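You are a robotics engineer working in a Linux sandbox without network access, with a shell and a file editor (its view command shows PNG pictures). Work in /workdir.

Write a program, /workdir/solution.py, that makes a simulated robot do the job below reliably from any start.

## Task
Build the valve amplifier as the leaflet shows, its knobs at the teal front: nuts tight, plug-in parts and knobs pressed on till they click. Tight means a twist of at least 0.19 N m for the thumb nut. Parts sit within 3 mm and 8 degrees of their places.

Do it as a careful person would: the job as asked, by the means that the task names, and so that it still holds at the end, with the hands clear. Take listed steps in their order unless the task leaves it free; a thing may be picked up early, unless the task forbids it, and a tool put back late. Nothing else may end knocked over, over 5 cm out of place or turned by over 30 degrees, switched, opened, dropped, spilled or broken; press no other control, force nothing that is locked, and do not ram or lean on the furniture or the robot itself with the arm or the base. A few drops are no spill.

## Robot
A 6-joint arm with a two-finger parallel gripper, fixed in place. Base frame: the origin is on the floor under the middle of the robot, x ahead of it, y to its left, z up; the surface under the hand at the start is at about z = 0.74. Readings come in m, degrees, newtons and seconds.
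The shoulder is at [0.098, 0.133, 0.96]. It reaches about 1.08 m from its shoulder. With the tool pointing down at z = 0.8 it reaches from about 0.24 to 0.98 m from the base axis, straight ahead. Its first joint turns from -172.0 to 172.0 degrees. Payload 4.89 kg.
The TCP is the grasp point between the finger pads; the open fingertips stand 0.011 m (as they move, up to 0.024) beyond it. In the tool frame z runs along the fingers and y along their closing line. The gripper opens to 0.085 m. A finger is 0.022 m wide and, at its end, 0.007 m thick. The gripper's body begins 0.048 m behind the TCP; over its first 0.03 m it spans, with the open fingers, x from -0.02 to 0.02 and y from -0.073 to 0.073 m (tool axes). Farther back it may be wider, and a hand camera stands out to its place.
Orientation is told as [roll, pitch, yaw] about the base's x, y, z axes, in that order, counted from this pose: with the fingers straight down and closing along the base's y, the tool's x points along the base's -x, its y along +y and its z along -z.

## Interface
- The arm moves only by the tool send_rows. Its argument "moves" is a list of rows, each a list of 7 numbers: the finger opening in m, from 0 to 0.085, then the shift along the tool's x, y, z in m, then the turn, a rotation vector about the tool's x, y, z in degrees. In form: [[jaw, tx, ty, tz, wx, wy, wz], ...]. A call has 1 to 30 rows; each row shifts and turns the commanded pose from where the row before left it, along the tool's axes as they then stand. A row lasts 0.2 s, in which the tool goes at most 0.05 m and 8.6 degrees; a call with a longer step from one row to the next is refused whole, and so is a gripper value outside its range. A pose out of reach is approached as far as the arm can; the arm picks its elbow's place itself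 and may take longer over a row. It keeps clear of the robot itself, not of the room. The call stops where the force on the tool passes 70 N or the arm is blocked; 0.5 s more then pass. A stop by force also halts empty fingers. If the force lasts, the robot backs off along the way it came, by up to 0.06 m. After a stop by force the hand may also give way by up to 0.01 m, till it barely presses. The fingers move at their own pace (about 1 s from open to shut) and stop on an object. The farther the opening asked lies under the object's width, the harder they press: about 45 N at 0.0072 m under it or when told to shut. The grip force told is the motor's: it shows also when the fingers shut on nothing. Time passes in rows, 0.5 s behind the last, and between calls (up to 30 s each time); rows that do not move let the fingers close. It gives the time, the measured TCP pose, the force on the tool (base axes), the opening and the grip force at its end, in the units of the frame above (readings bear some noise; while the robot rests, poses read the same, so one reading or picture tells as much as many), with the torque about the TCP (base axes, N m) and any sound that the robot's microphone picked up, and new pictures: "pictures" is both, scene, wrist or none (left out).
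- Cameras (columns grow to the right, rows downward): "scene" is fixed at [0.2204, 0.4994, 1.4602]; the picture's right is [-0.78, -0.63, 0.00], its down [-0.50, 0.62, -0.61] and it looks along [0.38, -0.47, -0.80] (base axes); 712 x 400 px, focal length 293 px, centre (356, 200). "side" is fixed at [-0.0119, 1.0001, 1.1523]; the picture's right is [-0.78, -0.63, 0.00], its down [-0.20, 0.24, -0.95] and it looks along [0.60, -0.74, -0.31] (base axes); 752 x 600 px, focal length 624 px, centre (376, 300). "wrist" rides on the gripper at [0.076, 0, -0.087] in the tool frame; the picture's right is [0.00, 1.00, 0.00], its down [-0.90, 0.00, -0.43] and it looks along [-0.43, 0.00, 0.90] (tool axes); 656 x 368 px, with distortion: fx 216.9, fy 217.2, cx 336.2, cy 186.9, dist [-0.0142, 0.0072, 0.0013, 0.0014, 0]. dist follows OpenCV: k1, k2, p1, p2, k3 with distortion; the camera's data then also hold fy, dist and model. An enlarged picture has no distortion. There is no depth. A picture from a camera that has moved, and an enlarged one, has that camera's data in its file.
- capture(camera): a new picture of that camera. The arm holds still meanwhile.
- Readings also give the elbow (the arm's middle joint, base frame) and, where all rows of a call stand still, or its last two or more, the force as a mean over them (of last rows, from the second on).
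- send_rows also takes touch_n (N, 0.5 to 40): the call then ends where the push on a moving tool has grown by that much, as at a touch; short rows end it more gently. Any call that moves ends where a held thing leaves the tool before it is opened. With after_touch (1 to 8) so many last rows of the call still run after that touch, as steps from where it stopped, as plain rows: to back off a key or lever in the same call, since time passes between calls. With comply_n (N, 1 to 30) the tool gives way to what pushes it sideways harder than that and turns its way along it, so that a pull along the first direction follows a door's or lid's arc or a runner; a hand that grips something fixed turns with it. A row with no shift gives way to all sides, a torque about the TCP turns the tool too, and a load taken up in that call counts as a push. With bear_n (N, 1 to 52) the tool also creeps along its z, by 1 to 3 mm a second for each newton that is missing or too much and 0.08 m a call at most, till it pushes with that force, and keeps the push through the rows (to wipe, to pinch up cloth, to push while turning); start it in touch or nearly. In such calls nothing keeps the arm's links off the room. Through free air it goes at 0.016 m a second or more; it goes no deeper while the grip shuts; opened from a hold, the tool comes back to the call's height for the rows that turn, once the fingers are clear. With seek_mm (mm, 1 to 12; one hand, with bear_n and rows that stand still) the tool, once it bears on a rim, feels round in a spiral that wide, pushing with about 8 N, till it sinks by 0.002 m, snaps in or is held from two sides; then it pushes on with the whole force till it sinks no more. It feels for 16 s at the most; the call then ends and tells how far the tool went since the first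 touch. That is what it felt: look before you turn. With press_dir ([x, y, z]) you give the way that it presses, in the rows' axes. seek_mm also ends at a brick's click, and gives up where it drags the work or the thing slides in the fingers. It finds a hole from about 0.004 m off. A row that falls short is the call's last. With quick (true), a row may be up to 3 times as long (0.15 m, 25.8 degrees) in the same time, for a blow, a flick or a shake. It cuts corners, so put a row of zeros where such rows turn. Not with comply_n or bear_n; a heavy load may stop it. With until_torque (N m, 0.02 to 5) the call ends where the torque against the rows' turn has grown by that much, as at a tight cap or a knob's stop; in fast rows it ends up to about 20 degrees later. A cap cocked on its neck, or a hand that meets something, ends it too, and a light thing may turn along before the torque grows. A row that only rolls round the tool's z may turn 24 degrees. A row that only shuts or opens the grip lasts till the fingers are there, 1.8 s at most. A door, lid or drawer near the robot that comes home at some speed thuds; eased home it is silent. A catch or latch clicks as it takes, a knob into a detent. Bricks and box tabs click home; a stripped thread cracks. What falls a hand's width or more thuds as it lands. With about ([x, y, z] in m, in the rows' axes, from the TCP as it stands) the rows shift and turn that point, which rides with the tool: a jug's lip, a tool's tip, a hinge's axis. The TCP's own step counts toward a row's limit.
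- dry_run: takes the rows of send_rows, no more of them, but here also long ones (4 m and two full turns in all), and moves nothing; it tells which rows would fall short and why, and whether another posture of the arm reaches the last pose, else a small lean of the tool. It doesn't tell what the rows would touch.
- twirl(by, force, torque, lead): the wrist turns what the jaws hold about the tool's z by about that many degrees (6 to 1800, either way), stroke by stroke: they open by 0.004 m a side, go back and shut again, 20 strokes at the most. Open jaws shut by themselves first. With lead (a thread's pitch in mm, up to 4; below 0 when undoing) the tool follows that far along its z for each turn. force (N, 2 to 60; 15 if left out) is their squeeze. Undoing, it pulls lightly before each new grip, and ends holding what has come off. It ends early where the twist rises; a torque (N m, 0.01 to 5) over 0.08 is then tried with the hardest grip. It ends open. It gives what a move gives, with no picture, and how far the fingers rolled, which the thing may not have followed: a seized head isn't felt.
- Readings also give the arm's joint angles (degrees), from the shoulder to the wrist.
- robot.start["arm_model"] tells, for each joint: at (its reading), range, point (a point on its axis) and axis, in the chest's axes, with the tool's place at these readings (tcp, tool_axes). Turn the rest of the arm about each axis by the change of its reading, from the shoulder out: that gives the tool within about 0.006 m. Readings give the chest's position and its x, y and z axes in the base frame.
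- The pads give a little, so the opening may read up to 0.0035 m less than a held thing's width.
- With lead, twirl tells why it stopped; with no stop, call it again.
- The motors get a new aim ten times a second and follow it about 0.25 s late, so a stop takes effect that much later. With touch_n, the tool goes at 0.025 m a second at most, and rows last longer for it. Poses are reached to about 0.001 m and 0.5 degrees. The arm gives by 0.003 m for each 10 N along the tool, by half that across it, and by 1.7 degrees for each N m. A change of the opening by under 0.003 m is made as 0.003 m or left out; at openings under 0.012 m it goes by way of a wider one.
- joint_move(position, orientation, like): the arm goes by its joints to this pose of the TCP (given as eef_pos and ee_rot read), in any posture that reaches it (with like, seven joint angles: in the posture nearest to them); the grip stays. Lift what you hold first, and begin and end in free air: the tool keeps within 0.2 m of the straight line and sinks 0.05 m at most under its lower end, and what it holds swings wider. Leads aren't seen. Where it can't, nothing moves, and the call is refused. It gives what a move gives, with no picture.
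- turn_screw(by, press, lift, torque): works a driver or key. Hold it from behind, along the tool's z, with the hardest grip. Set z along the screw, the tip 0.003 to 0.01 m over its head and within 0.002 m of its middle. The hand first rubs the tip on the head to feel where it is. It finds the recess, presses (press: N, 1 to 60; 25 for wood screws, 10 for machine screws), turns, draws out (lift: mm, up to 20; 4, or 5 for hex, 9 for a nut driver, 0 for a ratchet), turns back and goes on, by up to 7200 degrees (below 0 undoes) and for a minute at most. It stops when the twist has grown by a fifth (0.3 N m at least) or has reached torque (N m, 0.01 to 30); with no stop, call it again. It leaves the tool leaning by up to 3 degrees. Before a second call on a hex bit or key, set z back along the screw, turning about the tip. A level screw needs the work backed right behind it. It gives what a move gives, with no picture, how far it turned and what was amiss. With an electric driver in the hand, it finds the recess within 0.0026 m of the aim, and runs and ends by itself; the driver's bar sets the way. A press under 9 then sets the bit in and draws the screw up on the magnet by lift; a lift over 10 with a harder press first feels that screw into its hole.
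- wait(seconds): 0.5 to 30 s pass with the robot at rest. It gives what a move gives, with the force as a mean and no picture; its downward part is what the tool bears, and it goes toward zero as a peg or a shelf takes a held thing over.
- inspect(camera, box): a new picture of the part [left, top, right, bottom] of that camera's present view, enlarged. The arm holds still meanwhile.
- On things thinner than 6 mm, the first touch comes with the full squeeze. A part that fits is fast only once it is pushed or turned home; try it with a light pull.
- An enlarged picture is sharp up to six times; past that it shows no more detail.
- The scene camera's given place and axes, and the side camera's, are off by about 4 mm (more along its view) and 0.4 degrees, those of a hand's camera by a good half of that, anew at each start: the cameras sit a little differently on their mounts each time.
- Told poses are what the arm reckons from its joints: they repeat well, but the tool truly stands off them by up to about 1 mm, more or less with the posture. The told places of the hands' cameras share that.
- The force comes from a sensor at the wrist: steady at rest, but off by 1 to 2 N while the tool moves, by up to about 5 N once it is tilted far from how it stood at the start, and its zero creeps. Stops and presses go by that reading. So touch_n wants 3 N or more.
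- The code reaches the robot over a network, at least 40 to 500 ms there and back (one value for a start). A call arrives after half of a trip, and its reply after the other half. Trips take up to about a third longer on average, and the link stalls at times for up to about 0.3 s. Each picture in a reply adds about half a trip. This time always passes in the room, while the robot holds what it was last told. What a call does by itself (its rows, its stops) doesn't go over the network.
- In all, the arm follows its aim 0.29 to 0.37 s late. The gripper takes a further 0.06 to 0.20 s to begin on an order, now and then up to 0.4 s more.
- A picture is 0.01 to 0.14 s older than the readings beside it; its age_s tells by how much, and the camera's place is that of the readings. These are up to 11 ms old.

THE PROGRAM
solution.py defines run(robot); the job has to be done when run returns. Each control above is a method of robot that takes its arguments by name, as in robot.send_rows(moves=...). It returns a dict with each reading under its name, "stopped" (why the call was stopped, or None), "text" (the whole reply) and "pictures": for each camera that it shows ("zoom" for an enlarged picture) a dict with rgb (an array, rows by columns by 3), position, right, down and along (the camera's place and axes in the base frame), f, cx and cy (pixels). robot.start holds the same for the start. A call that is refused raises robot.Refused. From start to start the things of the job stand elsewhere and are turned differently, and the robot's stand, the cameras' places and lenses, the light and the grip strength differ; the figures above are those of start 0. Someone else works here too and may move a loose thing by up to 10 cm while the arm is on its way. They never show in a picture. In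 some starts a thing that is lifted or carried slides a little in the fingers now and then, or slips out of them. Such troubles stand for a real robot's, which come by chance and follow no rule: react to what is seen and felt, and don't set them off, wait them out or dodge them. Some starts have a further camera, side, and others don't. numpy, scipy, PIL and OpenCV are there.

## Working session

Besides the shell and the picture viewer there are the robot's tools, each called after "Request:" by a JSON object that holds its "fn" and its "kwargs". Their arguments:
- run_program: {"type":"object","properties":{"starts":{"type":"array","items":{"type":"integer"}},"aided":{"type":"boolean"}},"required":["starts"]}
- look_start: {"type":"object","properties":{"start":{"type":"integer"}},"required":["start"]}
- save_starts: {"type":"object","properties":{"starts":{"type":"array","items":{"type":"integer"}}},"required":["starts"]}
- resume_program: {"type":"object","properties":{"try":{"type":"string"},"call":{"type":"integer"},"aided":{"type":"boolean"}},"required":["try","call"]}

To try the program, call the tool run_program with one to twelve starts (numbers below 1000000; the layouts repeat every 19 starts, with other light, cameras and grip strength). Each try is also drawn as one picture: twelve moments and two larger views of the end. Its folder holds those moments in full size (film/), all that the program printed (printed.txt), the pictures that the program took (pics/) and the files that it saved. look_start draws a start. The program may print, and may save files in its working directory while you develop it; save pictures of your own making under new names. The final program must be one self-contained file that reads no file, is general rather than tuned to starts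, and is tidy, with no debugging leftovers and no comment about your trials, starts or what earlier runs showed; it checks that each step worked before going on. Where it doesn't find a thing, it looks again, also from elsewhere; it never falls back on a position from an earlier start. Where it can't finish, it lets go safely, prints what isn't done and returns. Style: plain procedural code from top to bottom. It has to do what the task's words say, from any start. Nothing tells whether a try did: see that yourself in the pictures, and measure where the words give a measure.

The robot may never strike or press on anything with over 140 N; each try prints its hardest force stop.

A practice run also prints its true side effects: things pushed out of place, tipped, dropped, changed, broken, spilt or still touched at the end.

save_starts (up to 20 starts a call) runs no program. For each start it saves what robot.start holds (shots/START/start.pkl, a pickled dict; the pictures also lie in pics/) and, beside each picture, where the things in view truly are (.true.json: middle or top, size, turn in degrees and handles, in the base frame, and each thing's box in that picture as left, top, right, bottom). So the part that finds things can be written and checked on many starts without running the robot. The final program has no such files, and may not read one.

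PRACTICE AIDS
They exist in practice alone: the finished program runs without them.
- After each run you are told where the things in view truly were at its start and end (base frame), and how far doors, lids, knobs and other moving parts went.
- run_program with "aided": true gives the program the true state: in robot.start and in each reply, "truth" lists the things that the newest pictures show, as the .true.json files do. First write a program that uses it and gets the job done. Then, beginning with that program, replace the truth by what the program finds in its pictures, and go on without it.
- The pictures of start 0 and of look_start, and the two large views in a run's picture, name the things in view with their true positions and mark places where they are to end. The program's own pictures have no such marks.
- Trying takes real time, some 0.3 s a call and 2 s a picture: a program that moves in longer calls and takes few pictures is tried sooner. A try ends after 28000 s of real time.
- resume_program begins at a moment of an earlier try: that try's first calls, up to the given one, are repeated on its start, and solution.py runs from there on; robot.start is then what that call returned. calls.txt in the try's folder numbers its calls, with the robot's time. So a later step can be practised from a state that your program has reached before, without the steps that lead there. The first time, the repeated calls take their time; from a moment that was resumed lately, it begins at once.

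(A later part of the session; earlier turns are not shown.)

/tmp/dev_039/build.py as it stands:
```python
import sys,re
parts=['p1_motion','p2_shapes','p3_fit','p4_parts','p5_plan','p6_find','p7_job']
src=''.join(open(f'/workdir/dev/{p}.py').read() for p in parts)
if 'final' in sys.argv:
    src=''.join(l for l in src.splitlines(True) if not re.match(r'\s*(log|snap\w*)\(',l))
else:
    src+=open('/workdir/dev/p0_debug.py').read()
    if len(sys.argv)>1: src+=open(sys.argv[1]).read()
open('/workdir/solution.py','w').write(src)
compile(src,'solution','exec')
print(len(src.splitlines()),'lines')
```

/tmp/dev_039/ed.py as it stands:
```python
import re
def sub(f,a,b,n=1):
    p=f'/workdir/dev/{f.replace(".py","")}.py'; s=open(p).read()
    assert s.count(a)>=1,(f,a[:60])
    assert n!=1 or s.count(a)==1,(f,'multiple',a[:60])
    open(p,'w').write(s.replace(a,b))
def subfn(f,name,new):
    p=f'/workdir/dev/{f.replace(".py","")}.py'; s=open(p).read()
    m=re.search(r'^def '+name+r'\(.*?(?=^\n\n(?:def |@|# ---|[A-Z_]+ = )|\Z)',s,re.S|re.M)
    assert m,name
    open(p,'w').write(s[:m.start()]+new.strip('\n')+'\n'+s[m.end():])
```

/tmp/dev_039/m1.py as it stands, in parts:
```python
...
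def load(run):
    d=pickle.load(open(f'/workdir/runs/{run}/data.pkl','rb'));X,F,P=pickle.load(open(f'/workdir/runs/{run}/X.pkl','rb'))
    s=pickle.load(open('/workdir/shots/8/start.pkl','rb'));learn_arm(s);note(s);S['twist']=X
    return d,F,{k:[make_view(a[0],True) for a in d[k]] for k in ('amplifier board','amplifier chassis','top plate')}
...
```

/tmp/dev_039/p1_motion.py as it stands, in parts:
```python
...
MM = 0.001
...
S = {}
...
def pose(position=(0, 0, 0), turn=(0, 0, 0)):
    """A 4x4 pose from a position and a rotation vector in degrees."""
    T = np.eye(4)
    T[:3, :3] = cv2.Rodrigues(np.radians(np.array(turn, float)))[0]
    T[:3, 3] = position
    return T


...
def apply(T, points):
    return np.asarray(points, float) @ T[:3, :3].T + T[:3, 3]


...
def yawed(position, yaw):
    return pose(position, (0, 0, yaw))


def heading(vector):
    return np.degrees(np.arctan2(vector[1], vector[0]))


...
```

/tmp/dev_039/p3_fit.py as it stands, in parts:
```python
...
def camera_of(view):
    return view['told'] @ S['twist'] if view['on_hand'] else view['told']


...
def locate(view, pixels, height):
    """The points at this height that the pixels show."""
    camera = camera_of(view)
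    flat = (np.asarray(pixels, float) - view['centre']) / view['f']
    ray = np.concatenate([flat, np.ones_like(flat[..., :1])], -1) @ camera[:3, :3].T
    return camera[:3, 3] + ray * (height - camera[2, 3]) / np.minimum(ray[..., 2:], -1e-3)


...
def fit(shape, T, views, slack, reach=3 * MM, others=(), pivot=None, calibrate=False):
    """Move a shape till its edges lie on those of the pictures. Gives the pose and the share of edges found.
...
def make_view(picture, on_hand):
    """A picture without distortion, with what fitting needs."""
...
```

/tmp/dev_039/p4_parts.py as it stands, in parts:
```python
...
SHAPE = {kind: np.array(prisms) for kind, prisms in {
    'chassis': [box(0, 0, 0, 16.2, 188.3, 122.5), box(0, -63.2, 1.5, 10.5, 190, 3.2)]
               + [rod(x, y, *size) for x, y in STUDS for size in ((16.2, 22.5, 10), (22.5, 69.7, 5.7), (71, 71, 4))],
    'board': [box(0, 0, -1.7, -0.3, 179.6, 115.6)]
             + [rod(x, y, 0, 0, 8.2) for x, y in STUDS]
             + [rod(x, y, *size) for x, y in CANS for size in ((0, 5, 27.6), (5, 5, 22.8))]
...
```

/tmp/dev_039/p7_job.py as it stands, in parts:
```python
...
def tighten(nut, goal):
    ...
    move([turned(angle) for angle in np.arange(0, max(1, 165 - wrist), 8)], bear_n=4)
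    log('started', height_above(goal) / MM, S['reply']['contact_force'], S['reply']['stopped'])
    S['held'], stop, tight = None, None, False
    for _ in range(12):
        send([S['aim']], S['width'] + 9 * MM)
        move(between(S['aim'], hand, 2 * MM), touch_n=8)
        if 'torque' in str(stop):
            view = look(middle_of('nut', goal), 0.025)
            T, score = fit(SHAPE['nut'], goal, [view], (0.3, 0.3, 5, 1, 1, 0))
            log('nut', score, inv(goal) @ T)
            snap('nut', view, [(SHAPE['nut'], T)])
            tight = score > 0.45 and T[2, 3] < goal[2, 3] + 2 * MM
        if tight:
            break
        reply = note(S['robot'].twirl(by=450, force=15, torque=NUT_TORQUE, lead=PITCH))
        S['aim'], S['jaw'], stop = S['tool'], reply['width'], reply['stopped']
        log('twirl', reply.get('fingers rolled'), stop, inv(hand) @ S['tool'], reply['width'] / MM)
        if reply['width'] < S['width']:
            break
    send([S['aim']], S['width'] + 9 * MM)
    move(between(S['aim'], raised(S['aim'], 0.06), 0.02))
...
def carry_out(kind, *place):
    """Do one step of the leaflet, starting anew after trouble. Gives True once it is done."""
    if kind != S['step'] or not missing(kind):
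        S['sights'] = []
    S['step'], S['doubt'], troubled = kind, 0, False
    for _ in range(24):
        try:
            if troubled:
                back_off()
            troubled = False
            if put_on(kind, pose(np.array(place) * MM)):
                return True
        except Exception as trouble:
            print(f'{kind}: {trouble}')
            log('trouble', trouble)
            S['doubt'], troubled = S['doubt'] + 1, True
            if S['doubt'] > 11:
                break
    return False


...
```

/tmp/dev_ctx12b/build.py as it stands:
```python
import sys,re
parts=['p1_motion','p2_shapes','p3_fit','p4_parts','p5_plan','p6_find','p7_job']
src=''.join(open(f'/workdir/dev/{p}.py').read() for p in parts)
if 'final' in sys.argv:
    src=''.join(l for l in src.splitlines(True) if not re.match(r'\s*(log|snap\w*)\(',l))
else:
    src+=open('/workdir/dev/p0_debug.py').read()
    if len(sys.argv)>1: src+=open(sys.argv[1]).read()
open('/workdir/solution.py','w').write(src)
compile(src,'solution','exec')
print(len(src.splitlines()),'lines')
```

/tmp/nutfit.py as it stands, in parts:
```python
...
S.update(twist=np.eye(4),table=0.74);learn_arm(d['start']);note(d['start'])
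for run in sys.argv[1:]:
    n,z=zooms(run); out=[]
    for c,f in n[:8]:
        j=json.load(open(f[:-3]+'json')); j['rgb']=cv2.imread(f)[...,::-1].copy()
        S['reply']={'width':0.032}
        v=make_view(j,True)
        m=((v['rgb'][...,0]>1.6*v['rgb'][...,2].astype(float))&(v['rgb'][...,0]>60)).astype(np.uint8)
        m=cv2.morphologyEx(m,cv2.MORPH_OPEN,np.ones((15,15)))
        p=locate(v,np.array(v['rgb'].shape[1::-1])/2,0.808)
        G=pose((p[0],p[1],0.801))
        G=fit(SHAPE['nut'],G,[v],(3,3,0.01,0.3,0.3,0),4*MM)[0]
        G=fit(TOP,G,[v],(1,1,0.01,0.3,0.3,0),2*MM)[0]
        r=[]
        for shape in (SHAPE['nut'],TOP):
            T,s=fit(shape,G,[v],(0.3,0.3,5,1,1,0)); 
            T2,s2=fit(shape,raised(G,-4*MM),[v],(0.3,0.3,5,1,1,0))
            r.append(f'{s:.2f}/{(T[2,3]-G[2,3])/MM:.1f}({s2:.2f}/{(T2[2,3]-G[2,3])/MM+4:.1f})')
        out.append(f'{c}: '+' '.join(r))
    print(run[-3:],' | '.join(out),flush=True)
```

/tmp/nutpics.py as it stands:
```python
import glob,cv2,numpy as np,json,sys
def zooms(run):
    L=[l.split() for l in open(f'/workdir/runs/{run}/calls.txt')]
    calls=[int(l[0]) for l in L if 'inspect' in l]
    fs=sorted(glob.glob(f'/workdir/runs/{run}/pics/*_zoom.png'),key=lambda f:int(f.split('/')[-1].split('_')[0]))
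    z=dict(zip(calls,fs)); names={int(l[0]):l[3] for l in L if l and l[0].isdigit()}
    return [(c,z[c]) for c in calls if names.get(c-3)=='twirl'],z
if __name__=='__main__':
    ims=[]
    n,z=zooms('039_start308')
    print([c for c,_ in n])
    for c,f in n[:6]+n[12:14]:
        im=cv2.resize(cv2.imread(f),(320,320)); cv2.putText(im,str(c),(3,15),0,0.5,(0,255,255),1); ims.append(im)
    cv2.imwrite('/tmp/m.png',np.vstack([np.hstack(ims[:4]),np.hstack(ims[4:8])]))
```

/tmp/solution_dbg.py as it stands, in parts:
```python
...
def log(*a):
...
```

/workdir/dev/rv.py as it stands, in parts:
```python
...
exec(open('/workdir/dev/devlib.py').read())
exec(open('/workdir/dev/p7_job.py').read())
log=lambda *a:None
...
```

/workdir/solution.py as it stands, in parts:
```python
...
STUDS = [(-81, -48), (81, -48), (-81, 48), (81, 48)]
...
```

```bash
cd /workdir; python3 - <<'EOF'
s=open('/tmp/nutfit.py').read()
s=s[:s.index("for run in sys.argv")]+'''
res={}
for run in sys.argv[1:]:
    n,z=zooms(run)
    for c,f in n[:4]:
        j=json.load(open(f[:-3]+'json')); j['rgb']=cv2.imread(f)[...,::-1].copy()
        S['reply']={'width':0.032}
        v=make_view(j,True)
        p=locate(v,np.array(v['rgb'].shape[1::-1])/2,0.808)
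        G=pose((p[0],p[1],0.801))
        for _ in range(3): G=fit(SHAPE['nut'],G,[v],(5,5,5,0.3,0.3,0),3*MM)[0]
        G=pose(G[:3,3])
        away=heading(G[:3,3]-camera_of(v)[:3,3])
        for sl in (0.3,1.0,2.0):
            for name,off,dz in (('none',(0,0),0),('away',(2,0),0),('toward',(-2,0),0),('side',(0,2),0),('high6',(0,0),-6),('high3',(0,0),-3)):
                st=pose(G[:3,3]+apply(yawed((0,0,0),away),(off[0]*MM,off[1]*MM,dz*MM)))
                T,sc=fit(SHAPE['nut'],st,[v],(sl,sl,5,1,1,0))
                res.setdefault((sl,name),[]).append((sc,(T[2,3]-st[2,3])/MM))
for k,r in res.items():
    r=np.array(r); print(k,'score',np.percentile(r[:,0],[0,10,50]),'height',np.percentile(r[:,1],[0,10,50,90,100]),'pass',np.mean((r[:,0]>0.45)&(r[:,1]<2)).round(2))
'''
open('/tmp/nutfit2.py','w').write(s)
EOF
OMP_NUM_THREADS=1 python3 /tmp/nutfit2.py 039_start308 039_start302 039_start303 039_start304 039_start305 039_start306 039_start307 039_start309 039_start310 039_start311 039_start312 039_start313; for s in 302 303 304 305 306 307 309 310 311 312 313; do echo -n "$s: "; grep twirl runs/039_start$s/calls.txt | awk '{printf "%s ", $1}'; echo; done
```

```text
(0.3, 'none') score [0.75 0.81 0.86] height [-0.07 -0.04 -0.02  0.01  0.04] pass 1.0
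(0.3, 'away') score [0.52 0.59 0.65] height [-2.09 -1.97 -1.8  -1.53 -1.38] pass 1.0
(0.3, 'toward') score [0.55 0.64 0.71] height [1.63 1.69 1.88 2.05 2.18] pass 0.85
(0.3, 'side') score [0.18 0.22 0.24] height [-0.38 -0.24 -0.09  0.04  0.13] pass 0.0
(0.3, 'high6') score [0.23 0.79 0.85] height [0.28 5.94 5.97 6.   6.02] pass 0.0
(0.3, 'high3') score [0.75 0.81 0.86] height [2.93 2.95 2.98 3.   3.02] pass 0.0
(1.0, 'none') score [0.75 0.81 0.86] height [-0.06 -0.03 -0.01  0.02  0.07] pass 1.0
(1.0, 'away') score [0.73 0.8  0.86] height [-0.47 -0.25 -0.18 -0.12 -0.1 ] pass 1.0
(1.0, 'toward') score [0.73 0.79 0.86] height [0.07 0.13 0.23 0.43 0.59] pass 1.0
(1.0, 'side') score [0.75 0.81 0.86] height [-0.08 -0.05 -0.01  0.02  0.06] pass 1.0
(1.0, 'high6') score [0.23 0.79 0.85] height [0.32 5.94 5.97 5.99 6.02] pass 0.0
(1.0, 'high3') score [0.75 0.81 0.87] height [2.93 2.96 2.98 3.   3.04] pass 0.0
(2.0, 'none') score [0.75 0.82 0.86] height [-0.06 -0.03 -0.    0.02  0.08] pass 1.0
(2.0, 'away') score [0.76 0.82 0.86] height [-0.17 -0.1  -0.04 -0.02 -0.  ] pass 1.0
(2.0, 'toward') score [0.75 0.82 0.87] height [-0.03  0.02  0.05  0.11  0.18] pass 1.0
(2.0, 'side') score [0.75 0.81 0.86] height [-0.08 -0.02 -0.    0.02  0.05] pass 1.0
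(2.0, 'high6') score [0.26 0.76 0.85] height [1.26 5.92 5.97 6.   6.59] pass 0.0
(2.0, 'high3') score [0.75 0.81 0.86] height [2.93 2.96 2.98 3.   3.03] pass 0.0
302: 513 516 519 522 525 554 557 560 563 566 595 598 601 604 607 669 672 675 678 681 685 
303: 451 454 457 460 463 492 495 498 501 530 533 536 539 542 571 574 577 580 583 
304: 418 421 424 427 430 459 462 465 468 497 500 503 506 509 538 541 544 547 550 
305: 478 481 484 487 490 519 522 525 528 557 560 563 566 569 884 887 890 893 896 
306: 574 577 580 583 586 615 618 621 624 627 698 701 704 707 710 779 782 785 788 791 
307: 410 413 416 419 422 451 454 457 460 463 492 495 498 501 504 533 536 539 542 545 
309: 414 417 420 423 426 455 458 461 464 493 496 499 502 505 534 537 540 543 546 
310: 470 473 476 479 482 511 514 517 520 549 552 555 558 561 590 593 596 599 602 
311: 432 435 438 441 444 473 476 479 482 485 514 517 520 523 526 555 558 561 564 567 
312: 457 460 463 466 469 498 501 504 507 536 539 542 545 548 577 580 583 586 589 
313: 447 450 453 456 459 488 491 494 497 526 529 532 535 538 567 570 573 576 579 
```

```bash
cd /workdir; python3 - <<'EOF'
s=open('/tmp/nutfit.py').read()
s=s[:s.index("for run in sys.argv")]+'''
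res={}
for d_ in sorted(glob.glob('/workdir/runs/03[38]_start*')):
    run=d_.split('/')[-1]; n,z=zooms(run)
    done=[int(l.split()[1][1:]) for l in open(d_+'/log.txt') if 'DONE nut' in l]
    for call in done:
        st=pickle.load(open(f'{d_}/S_{call}.pkl','rb'))
        c,f=[x for x in n if x[0]<=call][-1]
        S.update(twist=st['twist'],mount=st['mount'])
        nuts=[t for t in st['things'] if t['kind']=='nut' and t['seat'] is not None]
        goal=min(nuts,key=lambda t:norm((t['T']-st['tool'])[:2,3]))['T']
        j=json.load(open(f[:-3]+'json')); j['rgb']=cv2.imread(f)[...,::-1].copy()
        S['reply']={'width':0.032}
        v=make_view(j,True)
        for sl in (0.3,0.6,1.0,2.0):
            T,sc=fit(SHAPE['nut'],goal,[v],(sl,sl,5,1,1,0))
            res.setdefault(sl,[]).append((sc,(T[2,3]-goal[2,3])/MM,norm((T-goal)[:2,3])/MM))
for k,r in res.items():
    r=np.array(r); print(k,len(r),'score',np.percentile(r[:,0],[0,10,50]),'height',np.percentile(r[:,1],[0,10,50,90,100]),'side',np.percentile(r[:,2],[50,90,100]))
'''
open('/tmp/nutfit3.py','w').write(s)
EOF
OMP_NUM_THREADS=1 python3 /tmp/nutfit3.py
```

```text
Traceback (most recent call last):
  File "/tmp/nutfit3.py", line 19, in <module>
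    goal=min(nuts,key=lambda t:norm((t['T']-st['tool'])[:2,3]))['T']
         ~~~^^^^^^^^^^^^^^^^^^^^^^^^^^^^^^^^^^^^^^^^^^^^^^^^^^^
ValueError: min() iterable argument is empty
```

```bash
cd /workdir; python3 - <<'EOF'
s=open('/tmp/nutfit3.py').read()
s=s.replace("done=[int(l.split()[1][1:]) for l in open(d_+'/log.txt') if 'DONE nut' in l]","done=[(int(l.split()[1][1:]),[float(x) for x in l.split()[4:7]]) for l in open(d_+'/log.txt') if 'DONE nut' in l and len(l.split())>6]")
s=s.replace("for call in done:","for call,place in done:")
s=s.replace("""        nuts=[t for t in st['things'] if t['kind']=='nut' and t['seat'] is not None]
        goal=min(nuts,key=lambda t:norm((t['T']-st['tool'])[:2,3]))['T']
""","""        goal=st['chassis']@pose(np.array(place)*MM)
""")
open('/tmp/nutfit3.py','w').write(s)
EOF
grep -h "DONE nut" runs/033_start100/log.txt | head -2; OMP_NUM_THREADS=1 python3 /tmp/nutfit3.py
```

```text
  1077 c458 DONE nut
  1270 c490 DONE nut
0.3 15 score [0.71 0.73 0.85] height [-2.33 -1.49  0.73  1.23  1.68] side [0.71 0.96 1.22]
0.6 15 score [0.73 0.8  0.87] height [-1.97 -1.19  0.69  1.12  1.44] side [0.94 1.21 1.27]
1.0 15 score [0.74 0.79 0.86] height [-1.87 -1.08  0.7   1.04  1.51] side [0.97 1.27 1.29]
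2.0 15 score [0.74 0.79 0.86] height [-1.79 -0.99  0.65  0.98  1.54] side [0.98 1.3  1.32]
```

```bash
cd /workdir; python3 - <<'EOF'
s=open('/tmp/nutfit3.py').read()
s=s.replace("done=[(int(l.split()[1][1:]),[float(x) for x in l.split()[4:7]]) for l in open(d_+'/log.txt') if 'DONE nut' in l and len(l.split())>6]","done=list(zip([int(l.split()[1][1:]) for l in open(d_+'/log.txt') if 'DONE nut' in l],[(x,y,61) for x,y in STUDS]))").replace('03[38]_','033_').replace('(0.3,0.6,1.0,2.0)','(0.3,1.5)')
open('/tmp/nutfit4.py','w').write(s)
EOF
OMP_NUM_THREADS=1 python3 /tmp/nutfit4.py
python3 - <<'EOF'
exec(open('/workdir/dev/ed.py').read())
sub('p7_job.py',"[view], (0.3, 0.3, 5, 1, 1, 0))","[view], (1.5, 1.5, 5, 1, 1, 0))")
sub('p7_job.py',"T[2, 3] < goal[2, 3] + 2 * MM\n        if tight","T[2, 3] < goal[2, 3] + 3 * MM\n        if tight")
sub('p7_job.py',"for _ in range(24):\n        try:","for _ in range(30):\n        try:")
sub('p7_job.py',"if S['doubt'] > 11:","if S['doubt'] > 15:")
EOF
python3 dev/names.py; python3 dev/build.py final; diff /tmp/solution_final_039.py solution.py; grep -n "S\['doubt'\]" solution.py | cut -c1-150
```

```text
0.3 48 score [0.5  0.79 0.87] height [-0.75 -0.1   0.35  1.04  1.98] side [0.53 1.12 1.4 ]
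1.5 48 score [0.77 0.83 0.87] height [-0.72 -0.08  0.34  0.97  1.61] side [0.73 1.56 1.64]
unused top {'run'}
unused local slide_onto_edges {'row'}
unused local from_above {'total'}
S keys used once []
long [] 1889 lines
1889 lines
1735,1736c1735,1736
<             T, score = fit(SHAPE['nut'], goal, [view], (0.3, 0.3, 5, 1, 1, 0))
<             tight = score > 0.45 and T[2, 3] < goal[2, 3] + 2 * MM
---
>             T, score = fit(SHAPE['nut'], goal, [view], (1.5, 1.5, 5, 1, 1, 0))
>             tight = score > 0.45 and T[2, 3] < goal[2, 3] + 3 * MM
1853c1853
<     for _ in range(24):
---
>     for _ in range(30):
1863c1863
<             if S['doubt'] > 11:
---
>             if S['doubt'] > 15:
818:        effort += S['doubt'] * S['dice'].random() + strain(T @ G)
849:            cost = costs[k] + S['doubt'] * S['dice'].random()
904:            cost += 2 * MM / (free + 2 * MM) + 0.1 * S['doubt'] * S['dice'].random()
1501:    if found and (found[0][0] > 0.3 or S['doubt'] % 4 < 3):
1534:    least = 0.62 if paint < 0.4 else 0.45 - 0.02 * min(S['doubt'], 5)
1578:    plain = kind in ('capacitor', *BLOCKS) and S['doubt'] == 0
1688:    for goal, _ in places if awkward or S['doubt'] > 2 else ():
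1852:    S['step'], S['doubt'], troubled = kind, 0, False
1862:            S['doubt'], troubled = S['doubt'] + 1, True
1863:            if S['doubt'] > 15:
```

Request:
{"fn": "run_program", "kwargs": {"starts": [314,315,316,317,318,319,320,321,324,327]}}

```text
start 314: the program ran to its end; ended at 2020 s after 690 calls; force stops 0; side effects: none; picture: runs/040_start314/film.png
truly, at the start (base frame, m): amplifier chassis middle [0.482, -0.646, 0.776], turned 176.0 degrees; amplifier board middle [0.678, -0.828, 0.78], turned 180.0 degrees; top plate middle [0.454, -0.835, 0.764], turned 180.0 degrees; spacer sleeve middle [0.291, -0.67, 0.757], turned -114.0 degrees; spacer sleeve middle [0.436, -0.742, 0.757], turned -58.0 degrees; spacer sleeve middle [0.242, -0.542, 0.757], turned 76.0 degrees; spacer sleeve middle [0.23, -0.608, 0.757], turned 93.0 degrees; transformer middle [0.625, -0.559, 0.754], turned -36.0 degrees; speaker relay middle [0.626, -0.485, 0.75], turned 108.0 degrees; finned regulator middle [0.505, -0.5, 0.748], turned -157.0 degrees; can capacitor middle [0.624, -0.709, 0.751], turned -69.0 degrees; can capacitor middle [0.731, -0.655, 0.751], turned 161.0 degrees; radio valve middle [0.244, -0.788, 0.779], turned 170.0 degrees; radio valve middle [0.191, -0.779, 0.779], turned 170.0 degrees; control knob middle [0.681, -0.552, 0.748], turned -148.0 degrees; control knob middle [0.623, -0.657, 0.748], turned 173.0 degrees
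truly, at the end (base frame, m): amplifier chassis middle [0.481, -0.646, 0.776], turned 176.0 degrees; amplifier board middle [0.481, -0.648, 0.789], turned 176.0 degrees; top plate middle [0.481, -0.648, 0.809], turned 176.0 degrees; spacer sleeve middle [0.403, -0.594, 0.782], turned -103.0 degrees; spacer sleeve middle [0.565, -0.606, 0.782], turned -99.0 degrees; spacer sleeve middle [0.397, -0.69, 0.782], turned 29.0 degrees; spacer sleeve middle [0.558, -0.702, 0.782], turned 88.0 degrees; transformer middle [0.478, -0.685, 0.779], turned 176.0 degrees; speaker relay middle [0.546, -0.644, 0.778], turned 176.0 degrees; finned regulator middle [0.416, -0.634, 0.78], turned -4.0 degrees; can capacitor middle [0.528, -0.685, 0.78], turned -25.0 degrees; can capacitor middle [0.428, -0.677, 0.78], turned 45.0 degrees; radio valve middle [0.506, -0.649, 0.802], turned 131.0 degrees; radio valve middle [0.456, -0.645, 0.802], turned 128.0 degrees; control knob middle [0.448, -0.607, 0.812], turned -139.0 degrees; control knob middle [0.519, -0.612, 0.812], turned 135.0 degrees
The amplifier is built.

start 315: the program ran to its end; ended at 1773 s after 689 calls; force stops 0; side effects: none; picture: runs/040_start315/film.png
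truly, at the start (base frame, m): amplifier chassis middle [0.402, 0.52, 0.776], turned -49.0 degrees; amplifier board middle [0.385, 0.788, 0.78], turned 133.0 degrees; top plate middle [0.566, 0.628, 0.764], turned -45.0 degrees; spacer sleeve middle [0.811, 0.556, 0.757], turned 77.0 degrees; spacer sleeve middle [0.673, 0.472, 0.757], turned 30.0 degrees; spacer sleeve middle [0.297, 0.474, 0.757], turned 65.0 degrees; spacer sleeve middle [0.704, 0.449, 0.757], turned 98.0 degrees; transformer middle [0.16, 0.583, 0.754], turned 166.0 degrees; speaker relay middle [0.287, 0.712, 0.75], turned 47.0 degrees; finned regulator middle [0.221, 0.526, 0.748], turned -91.0 degrees; can capacitor middle [0.148, 0.71, 0.751], turned 97.0 degrees; can capacitor middle [0.344, 0.421, 0.751], turned 75.0 degrees; radio valve middle [0.551, 0.465, 0.779], turned -40.0 degrees; radio valve middle [0.592, 0.43, 0.779], turned -40.0 degrees; control knob middle [0.253, 0.684, 0.748], turned -55.0 degrees; control knob middle [0.297, 0.628, 0.748], turned -79.0 degrees
truly, at the end (base frame, m): amplifier chassis middle [0.402, 0.52, 0.776], turned -49.0 degrees; amplifier board middle [0.402, 0.52, 0.789], turned -49.0 degrees; top plate middle [0.403, 0.52, 0.809], turned -49.0 degrees; spacer sleeve middle [0.492, 0.49, 0.782], turned -36.0 degrees; spacer sleeve middle [0.419, 0.428, 0.782], turned 132.0 degrees; spacer sleeve middle [0.313, 0.55, 0.782], turned 17.0 degrees; spacer sleeve middle [0.386, 0.613, 0.782], turned 139.0 degrees; transformer middle [0.43, 0.545, 0.779], turned -49.0 degrees; speaker relay middle [0.353, 0.564, 0.778], turned -49.0 degrees; finned regulator middle [0.438, 0.465, 0.78], turned 131.0 degrees; can capacitor middle [0.46, 0.504,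 0.78], turned -161.0 degrees; can capacitor middle [0.395, 0.58, 0.78], turned -58.0 degrees; radio valve middle [0.385, 0.539, 0.802], turned 41.0 degrees; radio valve middle [0.418, 0.501, 0.802], turned -35.0 degrees; control knob middle [0.396, 0.468, 0.812], turned -20.0 degrees; control knob middle [0.349, 0.522, 0.812], turned -104.0 degrees
The amplifier is built.

start 316: the program ran to its end; ended at 1992 s after 714 calls; force stops 0; side effects: none; picture: runs/040_start316/film.png
truly, at the start (base frame, m): amplifier chassis middle [0.556, 0.39, 0.776], turned -90.0 degrees; amplifier board middle [0.735, 0.572, 0.78], turned -90.0 degrees; top plate middle [0.723, 0.348, 0.764], turned -98.0 degrees; spacer sleeve middle [0.351, 0.388, 0.757], turned -61.0 degrees; spacer sleeve middle [0.556, 0.112, 0.757], turned 72.0 degrees; spacer sleeve middle [0.424, 0.353, 0.757], turned 74.0 degrees; spacer sleeve middle [0.413, 0.23, 0.757], turned 174.0 degrees; transformer middle [0.43, 0.446, 0.754], turned 9.0 degrees; speaker relay middle [0.527, 0.624, 0.75], turned -142.0 degrees; finned regulator middle [0.641, 0.724, 0.748], turned 108.0 degrees; can capacitor middle [0.413, 0.525, 0.751], turned -14.0 degrees; can capacitor middle [0.454, 0.306, 0.751], turned -85.0 degrees; radio valve middle [0.739, 0.141, 0.779], turned -121.0 degrees; radio valve middle [0.711, 0.095, 0.779], turned -121.0 degrees; control knob middle [0.465, 0.517, 0.748], turned -65.0 degrees; control knob middle [0.609, 0.521, 0.748], turned -90.0 degrees
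truly, at the end (base frame, m): amplifier chassis middle [0.555, 0.389, 0.776], turned -91.0 degrees; amplifier board middle [0.557, 0.39, 0.789], turned -90.0 degrees; top plate middle [0.557, 0.39, 0.809], turned -91.0 degrees; spacer sleeve middle [0.508, 0.308, 0.782], turned -84.0 degrees; spacer sleeve middle [0.605, 0.308, 0.782], turned 35.0 degrees; spacer sleeve middle [0.51, 0.47, 0.782], turned 142.0 degrees; spacer sleeve middle [0.606, 0.47, 0.782], turned -160.0 degrees; transformer middle [0.594, 0.39, 0.779], turned -91.0 degrees; speaker relay middle [0.548, 0.455, 0.778], turned -91.0 degrees; finned regulator middle [0.547, 0.325, 0.78], turned 90.0 degrees; can capacitor middle [0.589, 0.34, 0.78], turned 139.0 degrees; can capacitor middle [0.59, 0.44, 0.78], turned -148.0 degrees; radio valve middle [0.556, 0.415, 0.802], turned -136.0 degrees; radio valve middle [0.556, 0.365, 0.802], turned -106.0 degrees; control knob middle [0.517, 0.354, 0.812], turned -98.0 degrees; control knob middle [0.518, 0.426, 0.812], turned -128.0 degrees
The amplifier is built.

start 317: the program ran to its end; ended at 1908 s after 719 calls; force stops 0; side effects: none; picture: runs/040_start317/film.png
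truly, at the start (base frame, m): amplifier chassis middle [0.433, -0.598, 0.776], turned -177.0 degrees; amplifier board middle [0.677, -0.785, 0.78], turned 0.0 degrees; top plate middle [0.413, -0.778, 0.764], turned -14.0 degrees; spacer sleeve middle [0.391, -0.427, 0.757], turned 161.0 degrees; spacer sleeve middle [0.269, -0.542, 0.757], turned -29.0 degrees; spacer sleeve middle [0.277, -0.836, 0.757], turned -50.0 degrees; spacer sleeve middle [0.201, -0.844, 0.757], turned 82.0 degrees; transformer middle [0.804, -0.564, 0.754], turned 125.0 degrees; speaker relay middle [0.513, -0.412, 0.75], turned -154.0 degrees; finned regulator middle [0.674, -0.361, 0.748], turned 137.0 degrees; can capacitor middle [0.672, -0.469, 0.751], turned 5.0 degrees; can capacitor middle [0.578, -0.509, 0.751], turned 38.0 degrees; radio valve middle [0.256, -0.771, 0.779], turned -179.0 degrees; radio valve middle [0.202, -0.772, 0.779], turned -179.0 degrees; control knob middle [0.511, -0.471, 0.748], turned 173.0 degrees; control knob middle [0.621, -0.647, 0.748], turned -173.0 degrees
truly, at the end (base frame, m): amplifier chassis middle [0.433, -0.598, 0.776], turned -177.0 degrees; amplifier board middle [0.434, -0.599, 0.789], turned -177.0 degrees; top plate middle [0.434, -0.599, 0.809], turned -177.0 degrees; spacer sleeve middle [0.35, -0.555, 0.782], turned 151.0 degrees; spacer sleeve middle [0.511, -0.546, 0.782], turned -70.0 degrees; spacer sleeve middle [0.517, -0.642, 0.782], turned -90.0 degrees; spacer sleeve middle [0.355, -0.651, 0.782], turned 41.0 degrees; transformer middle [0.436, -0.636, 0.779], turned -177.0 degrees; speaker relay middle [0.498, -0.586, 0.778], turned -177.0 degrees; finned regulator middle [0.369, -0.594, 0.78], turned -177.0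 degrees; can capacitor middle [0.386, -0.635, 0.78], turned 63.0 degrees; can capacitor middle [0.486, -0.629, 0.78], turned -60.0 degrees; radio valve middle [0.459, -0.596, 0.802], turned 138.0 degrees; radio valve middle [0.409, -0.599, 0.802], turned -162.0 degrees; control knob middle [0.468, -0.558, 0.812], turned 156.0 degrees; control knob middle [0.432, -0.56, 0.812], turned -120.0 degrees
transformer: the fingers did not close on the transformer
The amplifier is built.

start 318: the program ran to its end; ended at 2068 s after 800 calls; force stops 0; side effects: none; picture: runs/040_start318/film.png
truly, at the start (base frame, m): amplifier chassis middle [0.569, -0.491, 0.776], turned -163.0 degrees; amplifier board middle [0.75, -0.724, 0.776], turned 17.0 degrees; top plate middle [0.493, -0.785, 0.764], turned 179.0 degrees; spacer sleeve middle [0.491, -0.615, 0.757], turned -12.0 degrees; spacer sleeve middle [0.3, -0.638, 0.757], turned -106.0 degrees; spacer sleeve middle [0.25, -0.482, 0.757], turned 8.0 degrees; spacer sleeve middle [0.351, -0.767, 0.757], turned 82.0 degrees; transformer middle [0.515, -0.685, 0.754], turned 7.0 degrees; speaker relay middle [0.551, -0.617, 0.75], turned 105.0 degrees; finned regulator middle [0.851, -0.585, 0.748], turned -173.0 degrees; can capacitor middle [0.773, -0.525, 0.751], turned -14.0 degrees; can capacitor middle [0.745, -0.38, 0.751], turned 170.0 degrees; radio valve middle [0.293, -0.781, 0.779], turned 146.0 degrees; radio valve middle [0.248, -0.751, 0.779], turned 146.0 degrees; control knob middle [0.6, -0.661, 0.748], turned 153.0 degrees; control knob middle [0.654, -0.606, 0.748], turned -179.0 degrees
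truly, at the end (base frame, m): amplifier chassis middle [0.57, -0.491, 0.776], turned -163.0 degrees; amplifier board middle [0.569, -0.492, 0.789], turned -163.0 degrees; top plate middle [0.57, -0.492, 0.809], turned -163.0 degrees; spacer sleeve middle [0.633, -0.423, 0.782], turned -37.0 degrees; spacer sleeve middle [0.479, -0.47, 0.782], turned -71.0 degrees; spacer sleeve middle [0.661, -0.515, 0.782], turned 39.0 degrees; spacer sleeve middle [0.507, -0.562, 0.782], turned -22.0 degrees; transformer middle [0.58, -0.528, 0.779], turned -163.0 degrees; speaker relay middle [0.629, -0.464, 0.778], turned -163.0 degrees; finned regulator middle [0.505, -0.503, 0.78], turned 17.0 degrees; can capacitor middle [0.531, -0.538, 0.78], turned -71.0 degrees; can capacitor middle [0.627, -0.509, 0.78], turned 129.0 degrees; radio valve middle [0.593, -0.484, 0.802], turned 152.0 degrees; radio valve middle [0.545, -0.499, 0.802], turned 167.0 degrees; control knob middle [0.558, -0.455, 0.812], turned -142.0 degrees; control knob middle [0.592, -0.444, 0.812], turned -177.0 degrees
nut: the nut slipped out of the fingers
nut: the nut slipped out of the fingers
The amplifier is built.

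start 319: the program ran to its end; ended at 1873 s after 734 calls; force stops 0; side effects: none; picture: runs/040_start319/film.png
truly, at the start (base frame, m): amplifier chassis middle [0.572, 0.444, 0.776], turned -86.0 degrees; amplifier board middle [0.785, 0.655, 0.78], turned -89.0 degrees; top plate middle [0.787, 0.386, 0.764], turned -90.0 degrees; spacer sleeve middle [0.433, 0.483, 0.757], turned 76.0 degrees; spacer sleeve middle [0.58, 0.203, 0.757], turned -88.0 degrees; spacer sleeve middle [0.488, 0.226, 0.757], turned -105.0 degrees; spacer sleeve middle [0.462, 0.322, 0.757], turned 158.0 degrees; transformer middle [0.448, 0.764, 0.754], turned -100.0 degrees; speaker relay middle [0.679, 0.658, 0.75], turned 127.0 degrees; finned regulator middle [0.689, 0.529, 0.748], turned 138.0 degrees; can capacitor middle [0.413, 0.404, 0.751], turned -150.0 degrees; can capacitor middle [0.682, 0.443, 0.751], turned -17.0 degrees; radio valve middle [0.704, 0.251, 0.779], turned -72.0 degrees; radio valve middle [0.721, 0.2, 0.779], turned -72.0 degrees; control knob middle [0.622, 0.674, 0.748], turned -69.0 degrees; control knob middle [0.598, 0.596, 0.748], turned -115.0 degrees
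truly, at the end (base frame, m): amplifier chassis middle [0.572, 0.443, 0.776], turned -86.0 degrees; amplifier board middle [0.573, 0.443, 0.789], turned -87.0 degrees; top plate middle [0.573, 0.442, 0.809], turned -87.0 degrees; spacer sleeve middle [0.52, 0.52, 0.782], turned 4.0 degrees; spacer sleeve middle [0.627, 0.366, 0.782], turned -129.0 degrees; spacer sleeve middle [0.616, 0.526, 0.782], turned -86.0 degrees; spacer sleeve middle [0.53, 0.358, 0.782], turned 146.0 degrees; transformer middle [0.61, 0.445, 0.779], turned -87.0 degrees; speaker relay middle [0.56, 0.507, 0.778], turned -87.0 degrees; finned regulator middle [0.568, 0.377, 0.78], turned 93.0 degrees; can capacitor middle [0.609, 0.395, 0.78], turned -58.0 degrees; can capacitor middle [0.603, 0.494, 0.78], turned -141.0 degrees; radio valve middle [0.57, 0.467, 0.802], turned -132.0 degrees; radio valve middle [0.573, 0.417, 0.802], turned -57.0 degrees; control knob middle [0.536, 0.404, 0.812], turned -45.0 degrees; control knob middle [0.532, 0.476, 0.812], turned -136.0 degrees
capacitor: the fingers did not close on the capacitor
The amplifier is built.

start 320: the program ran to its end; ended at 1829 s after 709 calls; force stops 0; side effects: none; picture: runs/040_start320/film.png
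truly, at the start (base frame, m): amplifier chassis middle [0.395, 0.415, 0.776], turned -111.0 degrees; amplifier board middle [0.697, 0.567, 0.78], turned -88.0 degrees; top plate middle [0.695, 0.335, 0.764], turned -87.0 degrees; spacer sleeve middle [0.616, 0.117, 0.757], turned 96.0 degrees; spacer sleeve middle [0.365, 0.107, 0.757], turned 161.0 degrees; spacer sleeve middle [0.515, 0.371, 0.757], turned -23.0 degrees; spacer sleeve middle [0.516, 0.049, 0.757], turned -106.0 degrees; transformer middle [0.461, 0.646, 0.754], turned -14.0 degrees; speaker relay middle [0.595, 0.461, 0.75], turned 163.0 degrees; finned regulator middle [0.537, 0.644, 0.748], turned -72.0 degrees; can capacitor middle [0.648, 0.721, 0.751], turned -68.0 degrees; can capacitor middle [0.368, 0.725, 0.751], turned -124.0 degrees; radio valve middle [0.734, 0.151, 0.779], turned -94.0 degrees; radio valve middle [0.729, 0.097, 0.779], turned -94.0 degrees; control knob middle [0.596, 0.571, 0.748], turned -95.0 degrees; control knob middle [0.545, 0.456, 0.748], turned -97.0 degrees
truly, at the end (base frame, m): amplifier chassis middle [0.395, 0.414, 0.776], turned -111.0 degrees; amplifier board middle [0.396, 0.413, 0.789], turned -112.0 degrees; top plate middle [0.397, 0.413, 0.809], turned -111.0 degrees; spacer sleeve middle [0.47, 0.472, 0.782], turned 133.0 degrees; spacer sleeve middle [0.322, 0.356, 0.782], turned -178.0 degrees; spacer sleeve middle [0.381, 0.506, 0.782], turned 29.0 degrees; spacer sleeve middle [0.412, 0.321, 0.782], turned -129.0 degrees; transformer middle [0.431, 0.4, 0.779], turned -112.0 degrees; speaker relay middle [0.412, 0.477, 0.778], turned -111.0 degrees; finned regulator middle [0.364, 0.356, 0.78], turned 68.0 degrees; can capacitor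 middle [0.409, 0.355, 0.78], turned -114.0 degrees; can capacitor middle [0.446, 0.448, 0.78], turned -127.0 degrees; radio valve middle [0.405, 0.437, 0.802], turned -157.0 degrees; radio valve middle [0.386, 0.391, 0.802], turned -81.0 degrees; control knob middle [0.347, 0.394, 0.812], turned -112.0 degrees; control knob middle [0.373, 0.461, 0.812], turned -48.0 degrees
The amplifier is built.

start 321: the program ran to its end; ended at 1855 s after 699 calls; force stops 0; side effects: none; picture: runs/040_start321/film.png
truly, at the start (base frame, m): amplifier chassis middle [0.606, 0.34, 0.776], turned -90.0 degrees; amplifier board middle [0.638, 0.707, 0.773], turned 105.0 degrees; top plate middle [0.77, 0.293, 0.764], turned -95.0 degrees; spacer sleeve middle [0.804, 0.087, 0.757], turned -134.0 degrees; spacer sleeve middle [0.582, 0.207, 0.757], turned 83.0 degrees; spacer sleeve middle [0.898, 0.08, 0.757], turned 44.0 degrees; spacer sleeve middle [0.595, 0.516, 0.757], turned -23.0 degrees; transformer middle [0.435, 0.302, 0.754], turned 59.0 degrees; speaker relay middle [0.484, 0.371, 0.75], turned 139.0 degrees; finned regulator middle [0.471, 0.694, 0.748], turned 15.0 degrees; can capacitor middle [0.735, 0.485, 0.751], turned 172.0 degrees; can capacitor middle [0.405, 0.505, 0.751], turned 33.0 degrees; radio valve middle [0.685, 0.129, 0.779], turned -89.0 degrees; radio valve middle [0.686, 0.075, 0.779], turned -89.0 degrees; control knob middle [0.489, 0.435, 0.748], turned -124.0 degrees; control knob middle [0.657, 0.475, 0.748], turned -93.0 degrees
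truly, at the end (base frame, m): amplifier chassis middle [0.606, 0.34, 0.776], turned -90.0 degrees; amplifier board middle [0.607, 0.341, 0.789], turned -91.0 degrees; top plate middle [0.608, 0.34, 0.809], turned -91.0 degrees; spacer sleeve middle [0.656, 0.42, 0.782], turned -105.0 degrees; spacer sleeve middle [0.56, 0.422, 0.782], turned -22.0 degrees; spacer sleeve middle [0.655, 0.258, 0.782], turned -81.0 degrees; spacer sleeve middle [0.559, 0.26, 0.782], turned -39.0 degrees; transformer middle [0.644, 0.34, 0.779], turned -91.0 degrees; speaker relay middle [0.599, 0.406, 0.778], turned -90.0 degrees; finned regulator middle [0.597, 0.276, 0.78], turned 89.0 degrees; can capacitor middle [0.641, 0.39, 0.78], turned -165.0 degrees; can capacitor middle [0.64, 0.29, 0.78], turned -17.0 degrees; radio valve middle [0.606, 0.366, 0.802], turned -136.0 degrees; radio valve middle [0.606, 0.316, 0.802], turned -61.0 degrees; control knob middle [0.568, 0.341, 0.812], turned -67.0 degrees; control knob middle [0.569, 0.377, 0.812], turned -127.0 degrees
The amplifier is built.

start 324: the program ran to its end; ended at 2026 s after 810 calls; force stops 0; side effects: none; picture: runs/040_start324/film.png
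truly, at the start (base frame, m): amplifier chassis middle [0.552, -0.476, 0.776], turned 4.0 degrees; amplifier board middle [0.781, -0.766, 0.78], turned 170.0 degrees; top plate middle [0.481, -0.766, 0.764], turned -179.0 degrees; spacer sleeve middle [0.29, -0.851, 0.757], turned 4.0 degrees; spacer sleeve middle [0.607, -0.672, 0.757], turned 116.0 degrees; spacer sleeve middle [0.292, -0.666, 0.757], turned 150.0 degrees; spacer sleeve middle [0.459, -0.598, 0.757], turned 20.0 degrees; transformer middle [0.853, -0.615, 0.754], turned 137.0 degrees; speaker relay middle [0.492, -0.665, 0.75], turned 94.0 degrees; finned regulator middle [0.804, -0.538, 0.748], turned 137.0 degrees; can capacitor middle [0.529, -0.582, 0.751], turned -23.0 degrees; can capacitor middle [0.401, -0.485, 0.751], turned -129.0 degrees; radio valve middle [0.321, -0.793, 0.779], turned 150.0 degrees; radio valve middle [0.274, -0.765, 0.779], turned 150.0 degrees; control knob middle [0.594, -0.585, 0.748], turned 169.0 degrees; control knob middle [0.695, -0.628, 0.748], turned 75.0 degrees
truly, at the end (base frame, m): amplifier chassis middle [0.553, -0.476, 0.776], turned 4.0 degrees; amplifier board middle [0.553, -0.474, 0.789], turned 4.0 degrees; top plate middle [0.553, -0.474, 0.809], turned 4.0 degrees; spacer sleeve middle [0.631, -0.421, 0.782], turned 79.0 degrees; spacer sleeve middle [0.637, -0.517, 0.782], turned 87.0 degrees; spacer sleeve middle [0.469, -0.432, 0.782], turned -150.0 degrees; spacer sleeve middle [0.475, -0.528, 0.782], turned -49.0 degrees; transformer middle [0.551, -0.437, 0.779], turned 4.0 degrees; speaker relay middle [0.489, -0.487, 0.778], turned 4.0 degrees; finned regulator middle [0.619, -0.479, 0.78], turned 4.0 degrees; can capacitor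 middle [0.601, -0.438, 0.78], turned 118.0 degrees; can capacitor middle [0.501, -0.444, 0.78], turned 14.0 degrees; radio valve middle [0.529, -0.477, 0.802], turned 132.0 degrees; radio valve middle [0.578, -0.473, 0.802], turned -176.0 degrees; control knob middle [0.52, -0.515, 0.812], turned 178.0 degrees; control knob middle [0.592, -0.51, 0.812], turned 85.0 degrees
capacitor: the capacitor is not where it was
transformer: the transformer is not where it was
transformer: the transformer slipped out of the fingers
valve: the valve is not where it was
The amplifier is built.

start 327: the program ran to its end; ended at 2008 s after 667 calls; force stops 0; side effects: none; picture: runs/040_start327/film.png
truly, at the start (base frame, m): amplifier chassis middle [0.486, 0.464, 0.776], turned -49.0 degrees; amplifier board middle [0.444, 0.742, 0.78], turned -43.0 degrees; top plate middle [0.607, 0.568, 0.764], turned -48.0 degrees; spacer sleeve middle [0.702, 0.399, 0.757], turned 156.0 degrees; spacer sleeve middle [0.683, 0.287, 0.757], turned -30.0 degrees; spacer sleeve middle [0.371, 0.364, 0.757], turned -62.0 degrees; spacer sleeve middle [0.647, 0.15, 0.757], turned 50.0 degrees; transformer middle [0.203, 0.729, 0.754], turned -131.0 degrees; speaker relay middle [0.157, 0.597, 0.75], turned -18.0 degrees; finned regulator middle [0.313, 0.663, 0.748], turned 79.0 degrees; can capacitor middle [0.196, 0.518, 0.751], turned -97.0 degrees; can capacitor middle [0.255, 0.361, 0.751], turned 125.0 degrees; radio valve middle [0.73, 0.436, 0.779], turned -33.0 degrees; radio valve middle [0.775, 0.407, 0.779], turned -33.0 degrees; control knob middle [0.249, 0.51, 0.748], turned -45.0 degrees; control knob middle [0.313, 0.464, 0.748], turned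 -22.0 degrees
truly, at the end (base frame, m): amplifier chassis middle [0.486, 0.463, 0.776], turned -50.0 degrees; amplifier board middle [0.487, 0.463, 0.789], turned -50.0 degrees; top plate middle [0.488, 0.464, 0.809], turned -50.0 degrees; spacer sleeve middle [0.503, 0.372, 0.782], turned 162.0 degrees; spacer sleeve middle [0.471, 0.556, 0.782], turned 4.0 degrees; spacer sleeve middle [0.398, 0.495, 0.782], turned -103.0 degrees; spacer sleeve middle [0.576, 0.433, 0.782], turned 104.0 degrees; transformer middle [0.515, 0.487, 0.779], turned -50.0 degrees; speaker relay middle [0.438, 0.507, 0.778], turned -50.0 degrees; finned regulator middle [0.522, 0.408, 0.78], turned 130.0 degrees; can capacitor middle [0.545, 0.447, 0.78], turned -156.0 degrees; can capacitor middle [0.48, 0.523, 0.78], turned -96.0 degrees; radio valve middle [0.47, 0.482, 0.802], turned 40.0 degrees; radio valve middle [0.503, 0.444, 0.802], turned -20.0 degrees; control knob middle [0.481, 0.411, 0.812], turned -11.0 degrees; control knob middle [0.434, 0.466, 0.812], turned -22.0 degrees
The amplifier is built.
```

```bash
cd /workdir; cat > /tmp/ends.py <<'EOF'
import cv2,numpy as np,glob
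exec(open('/tmp/nutpics.py').read().split("if __name__")[0])
runs=sorted(glob.glob('/workdir/runs/040_start*'))
ims=[];rows=[]
for r in runs:
    f=cv2.imread(r+'/film.png'); im=f[620:980,640:1280][:, 100:580].copy()
    cv2.putText(im,r[-3:],(5,22),0,0.8,(0,0,255),2); ims.append(im)
    n,z=zooms(r.split('/')[-1]); print(r[-3:],len(n),'nut checks')
    row=[cv2.resize(cv2.imread(p),(170,170),interpolation=cv2.INTER_AREA) for c,p in n[-4:]]
    cv2.putText(row[0],r[-3:],(3,18),0,0.6,(0,0,255),2); rows.append(np.hstack(row))
ims+=[ims[0]*0]*2
cv2.imwrite('/tmp/m.png',np.vstack([np.hstack(ims[k:k+4]) for k in (0,4,8)]))
cv2.imwrite('/tmp/m2.png',np.vstack([np.hstack(rows[k:k+2]) for k in range(0,10,2)]))
EOF
python3 /tmp/ends.py; for r in runs/040_start*; do cmp $r/solution.py solution.py; done; grep -n "open(\|pickle\|log(\|snap(\|truth\|import " solution.py
```

```text
314 4 nut checks
315 4 nut checks
316 4 nut checks
317 4 nut checks
318 4 nut checks
319 4 nut checks
320 4 nut checks
321 4 nut checks
324 4 nut checks
327 4 nut checks
7:import functools
8:import itertools
10:import cv2
11:import numpy as np
12:from numpy.linalg import inv, norm
13:from scipy import ndimage
14:from scipy.spatial.transform import Rotation
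982:    patch = np.log(sample(view['smooth'], project(view, grid)[0]).mean(2))
```

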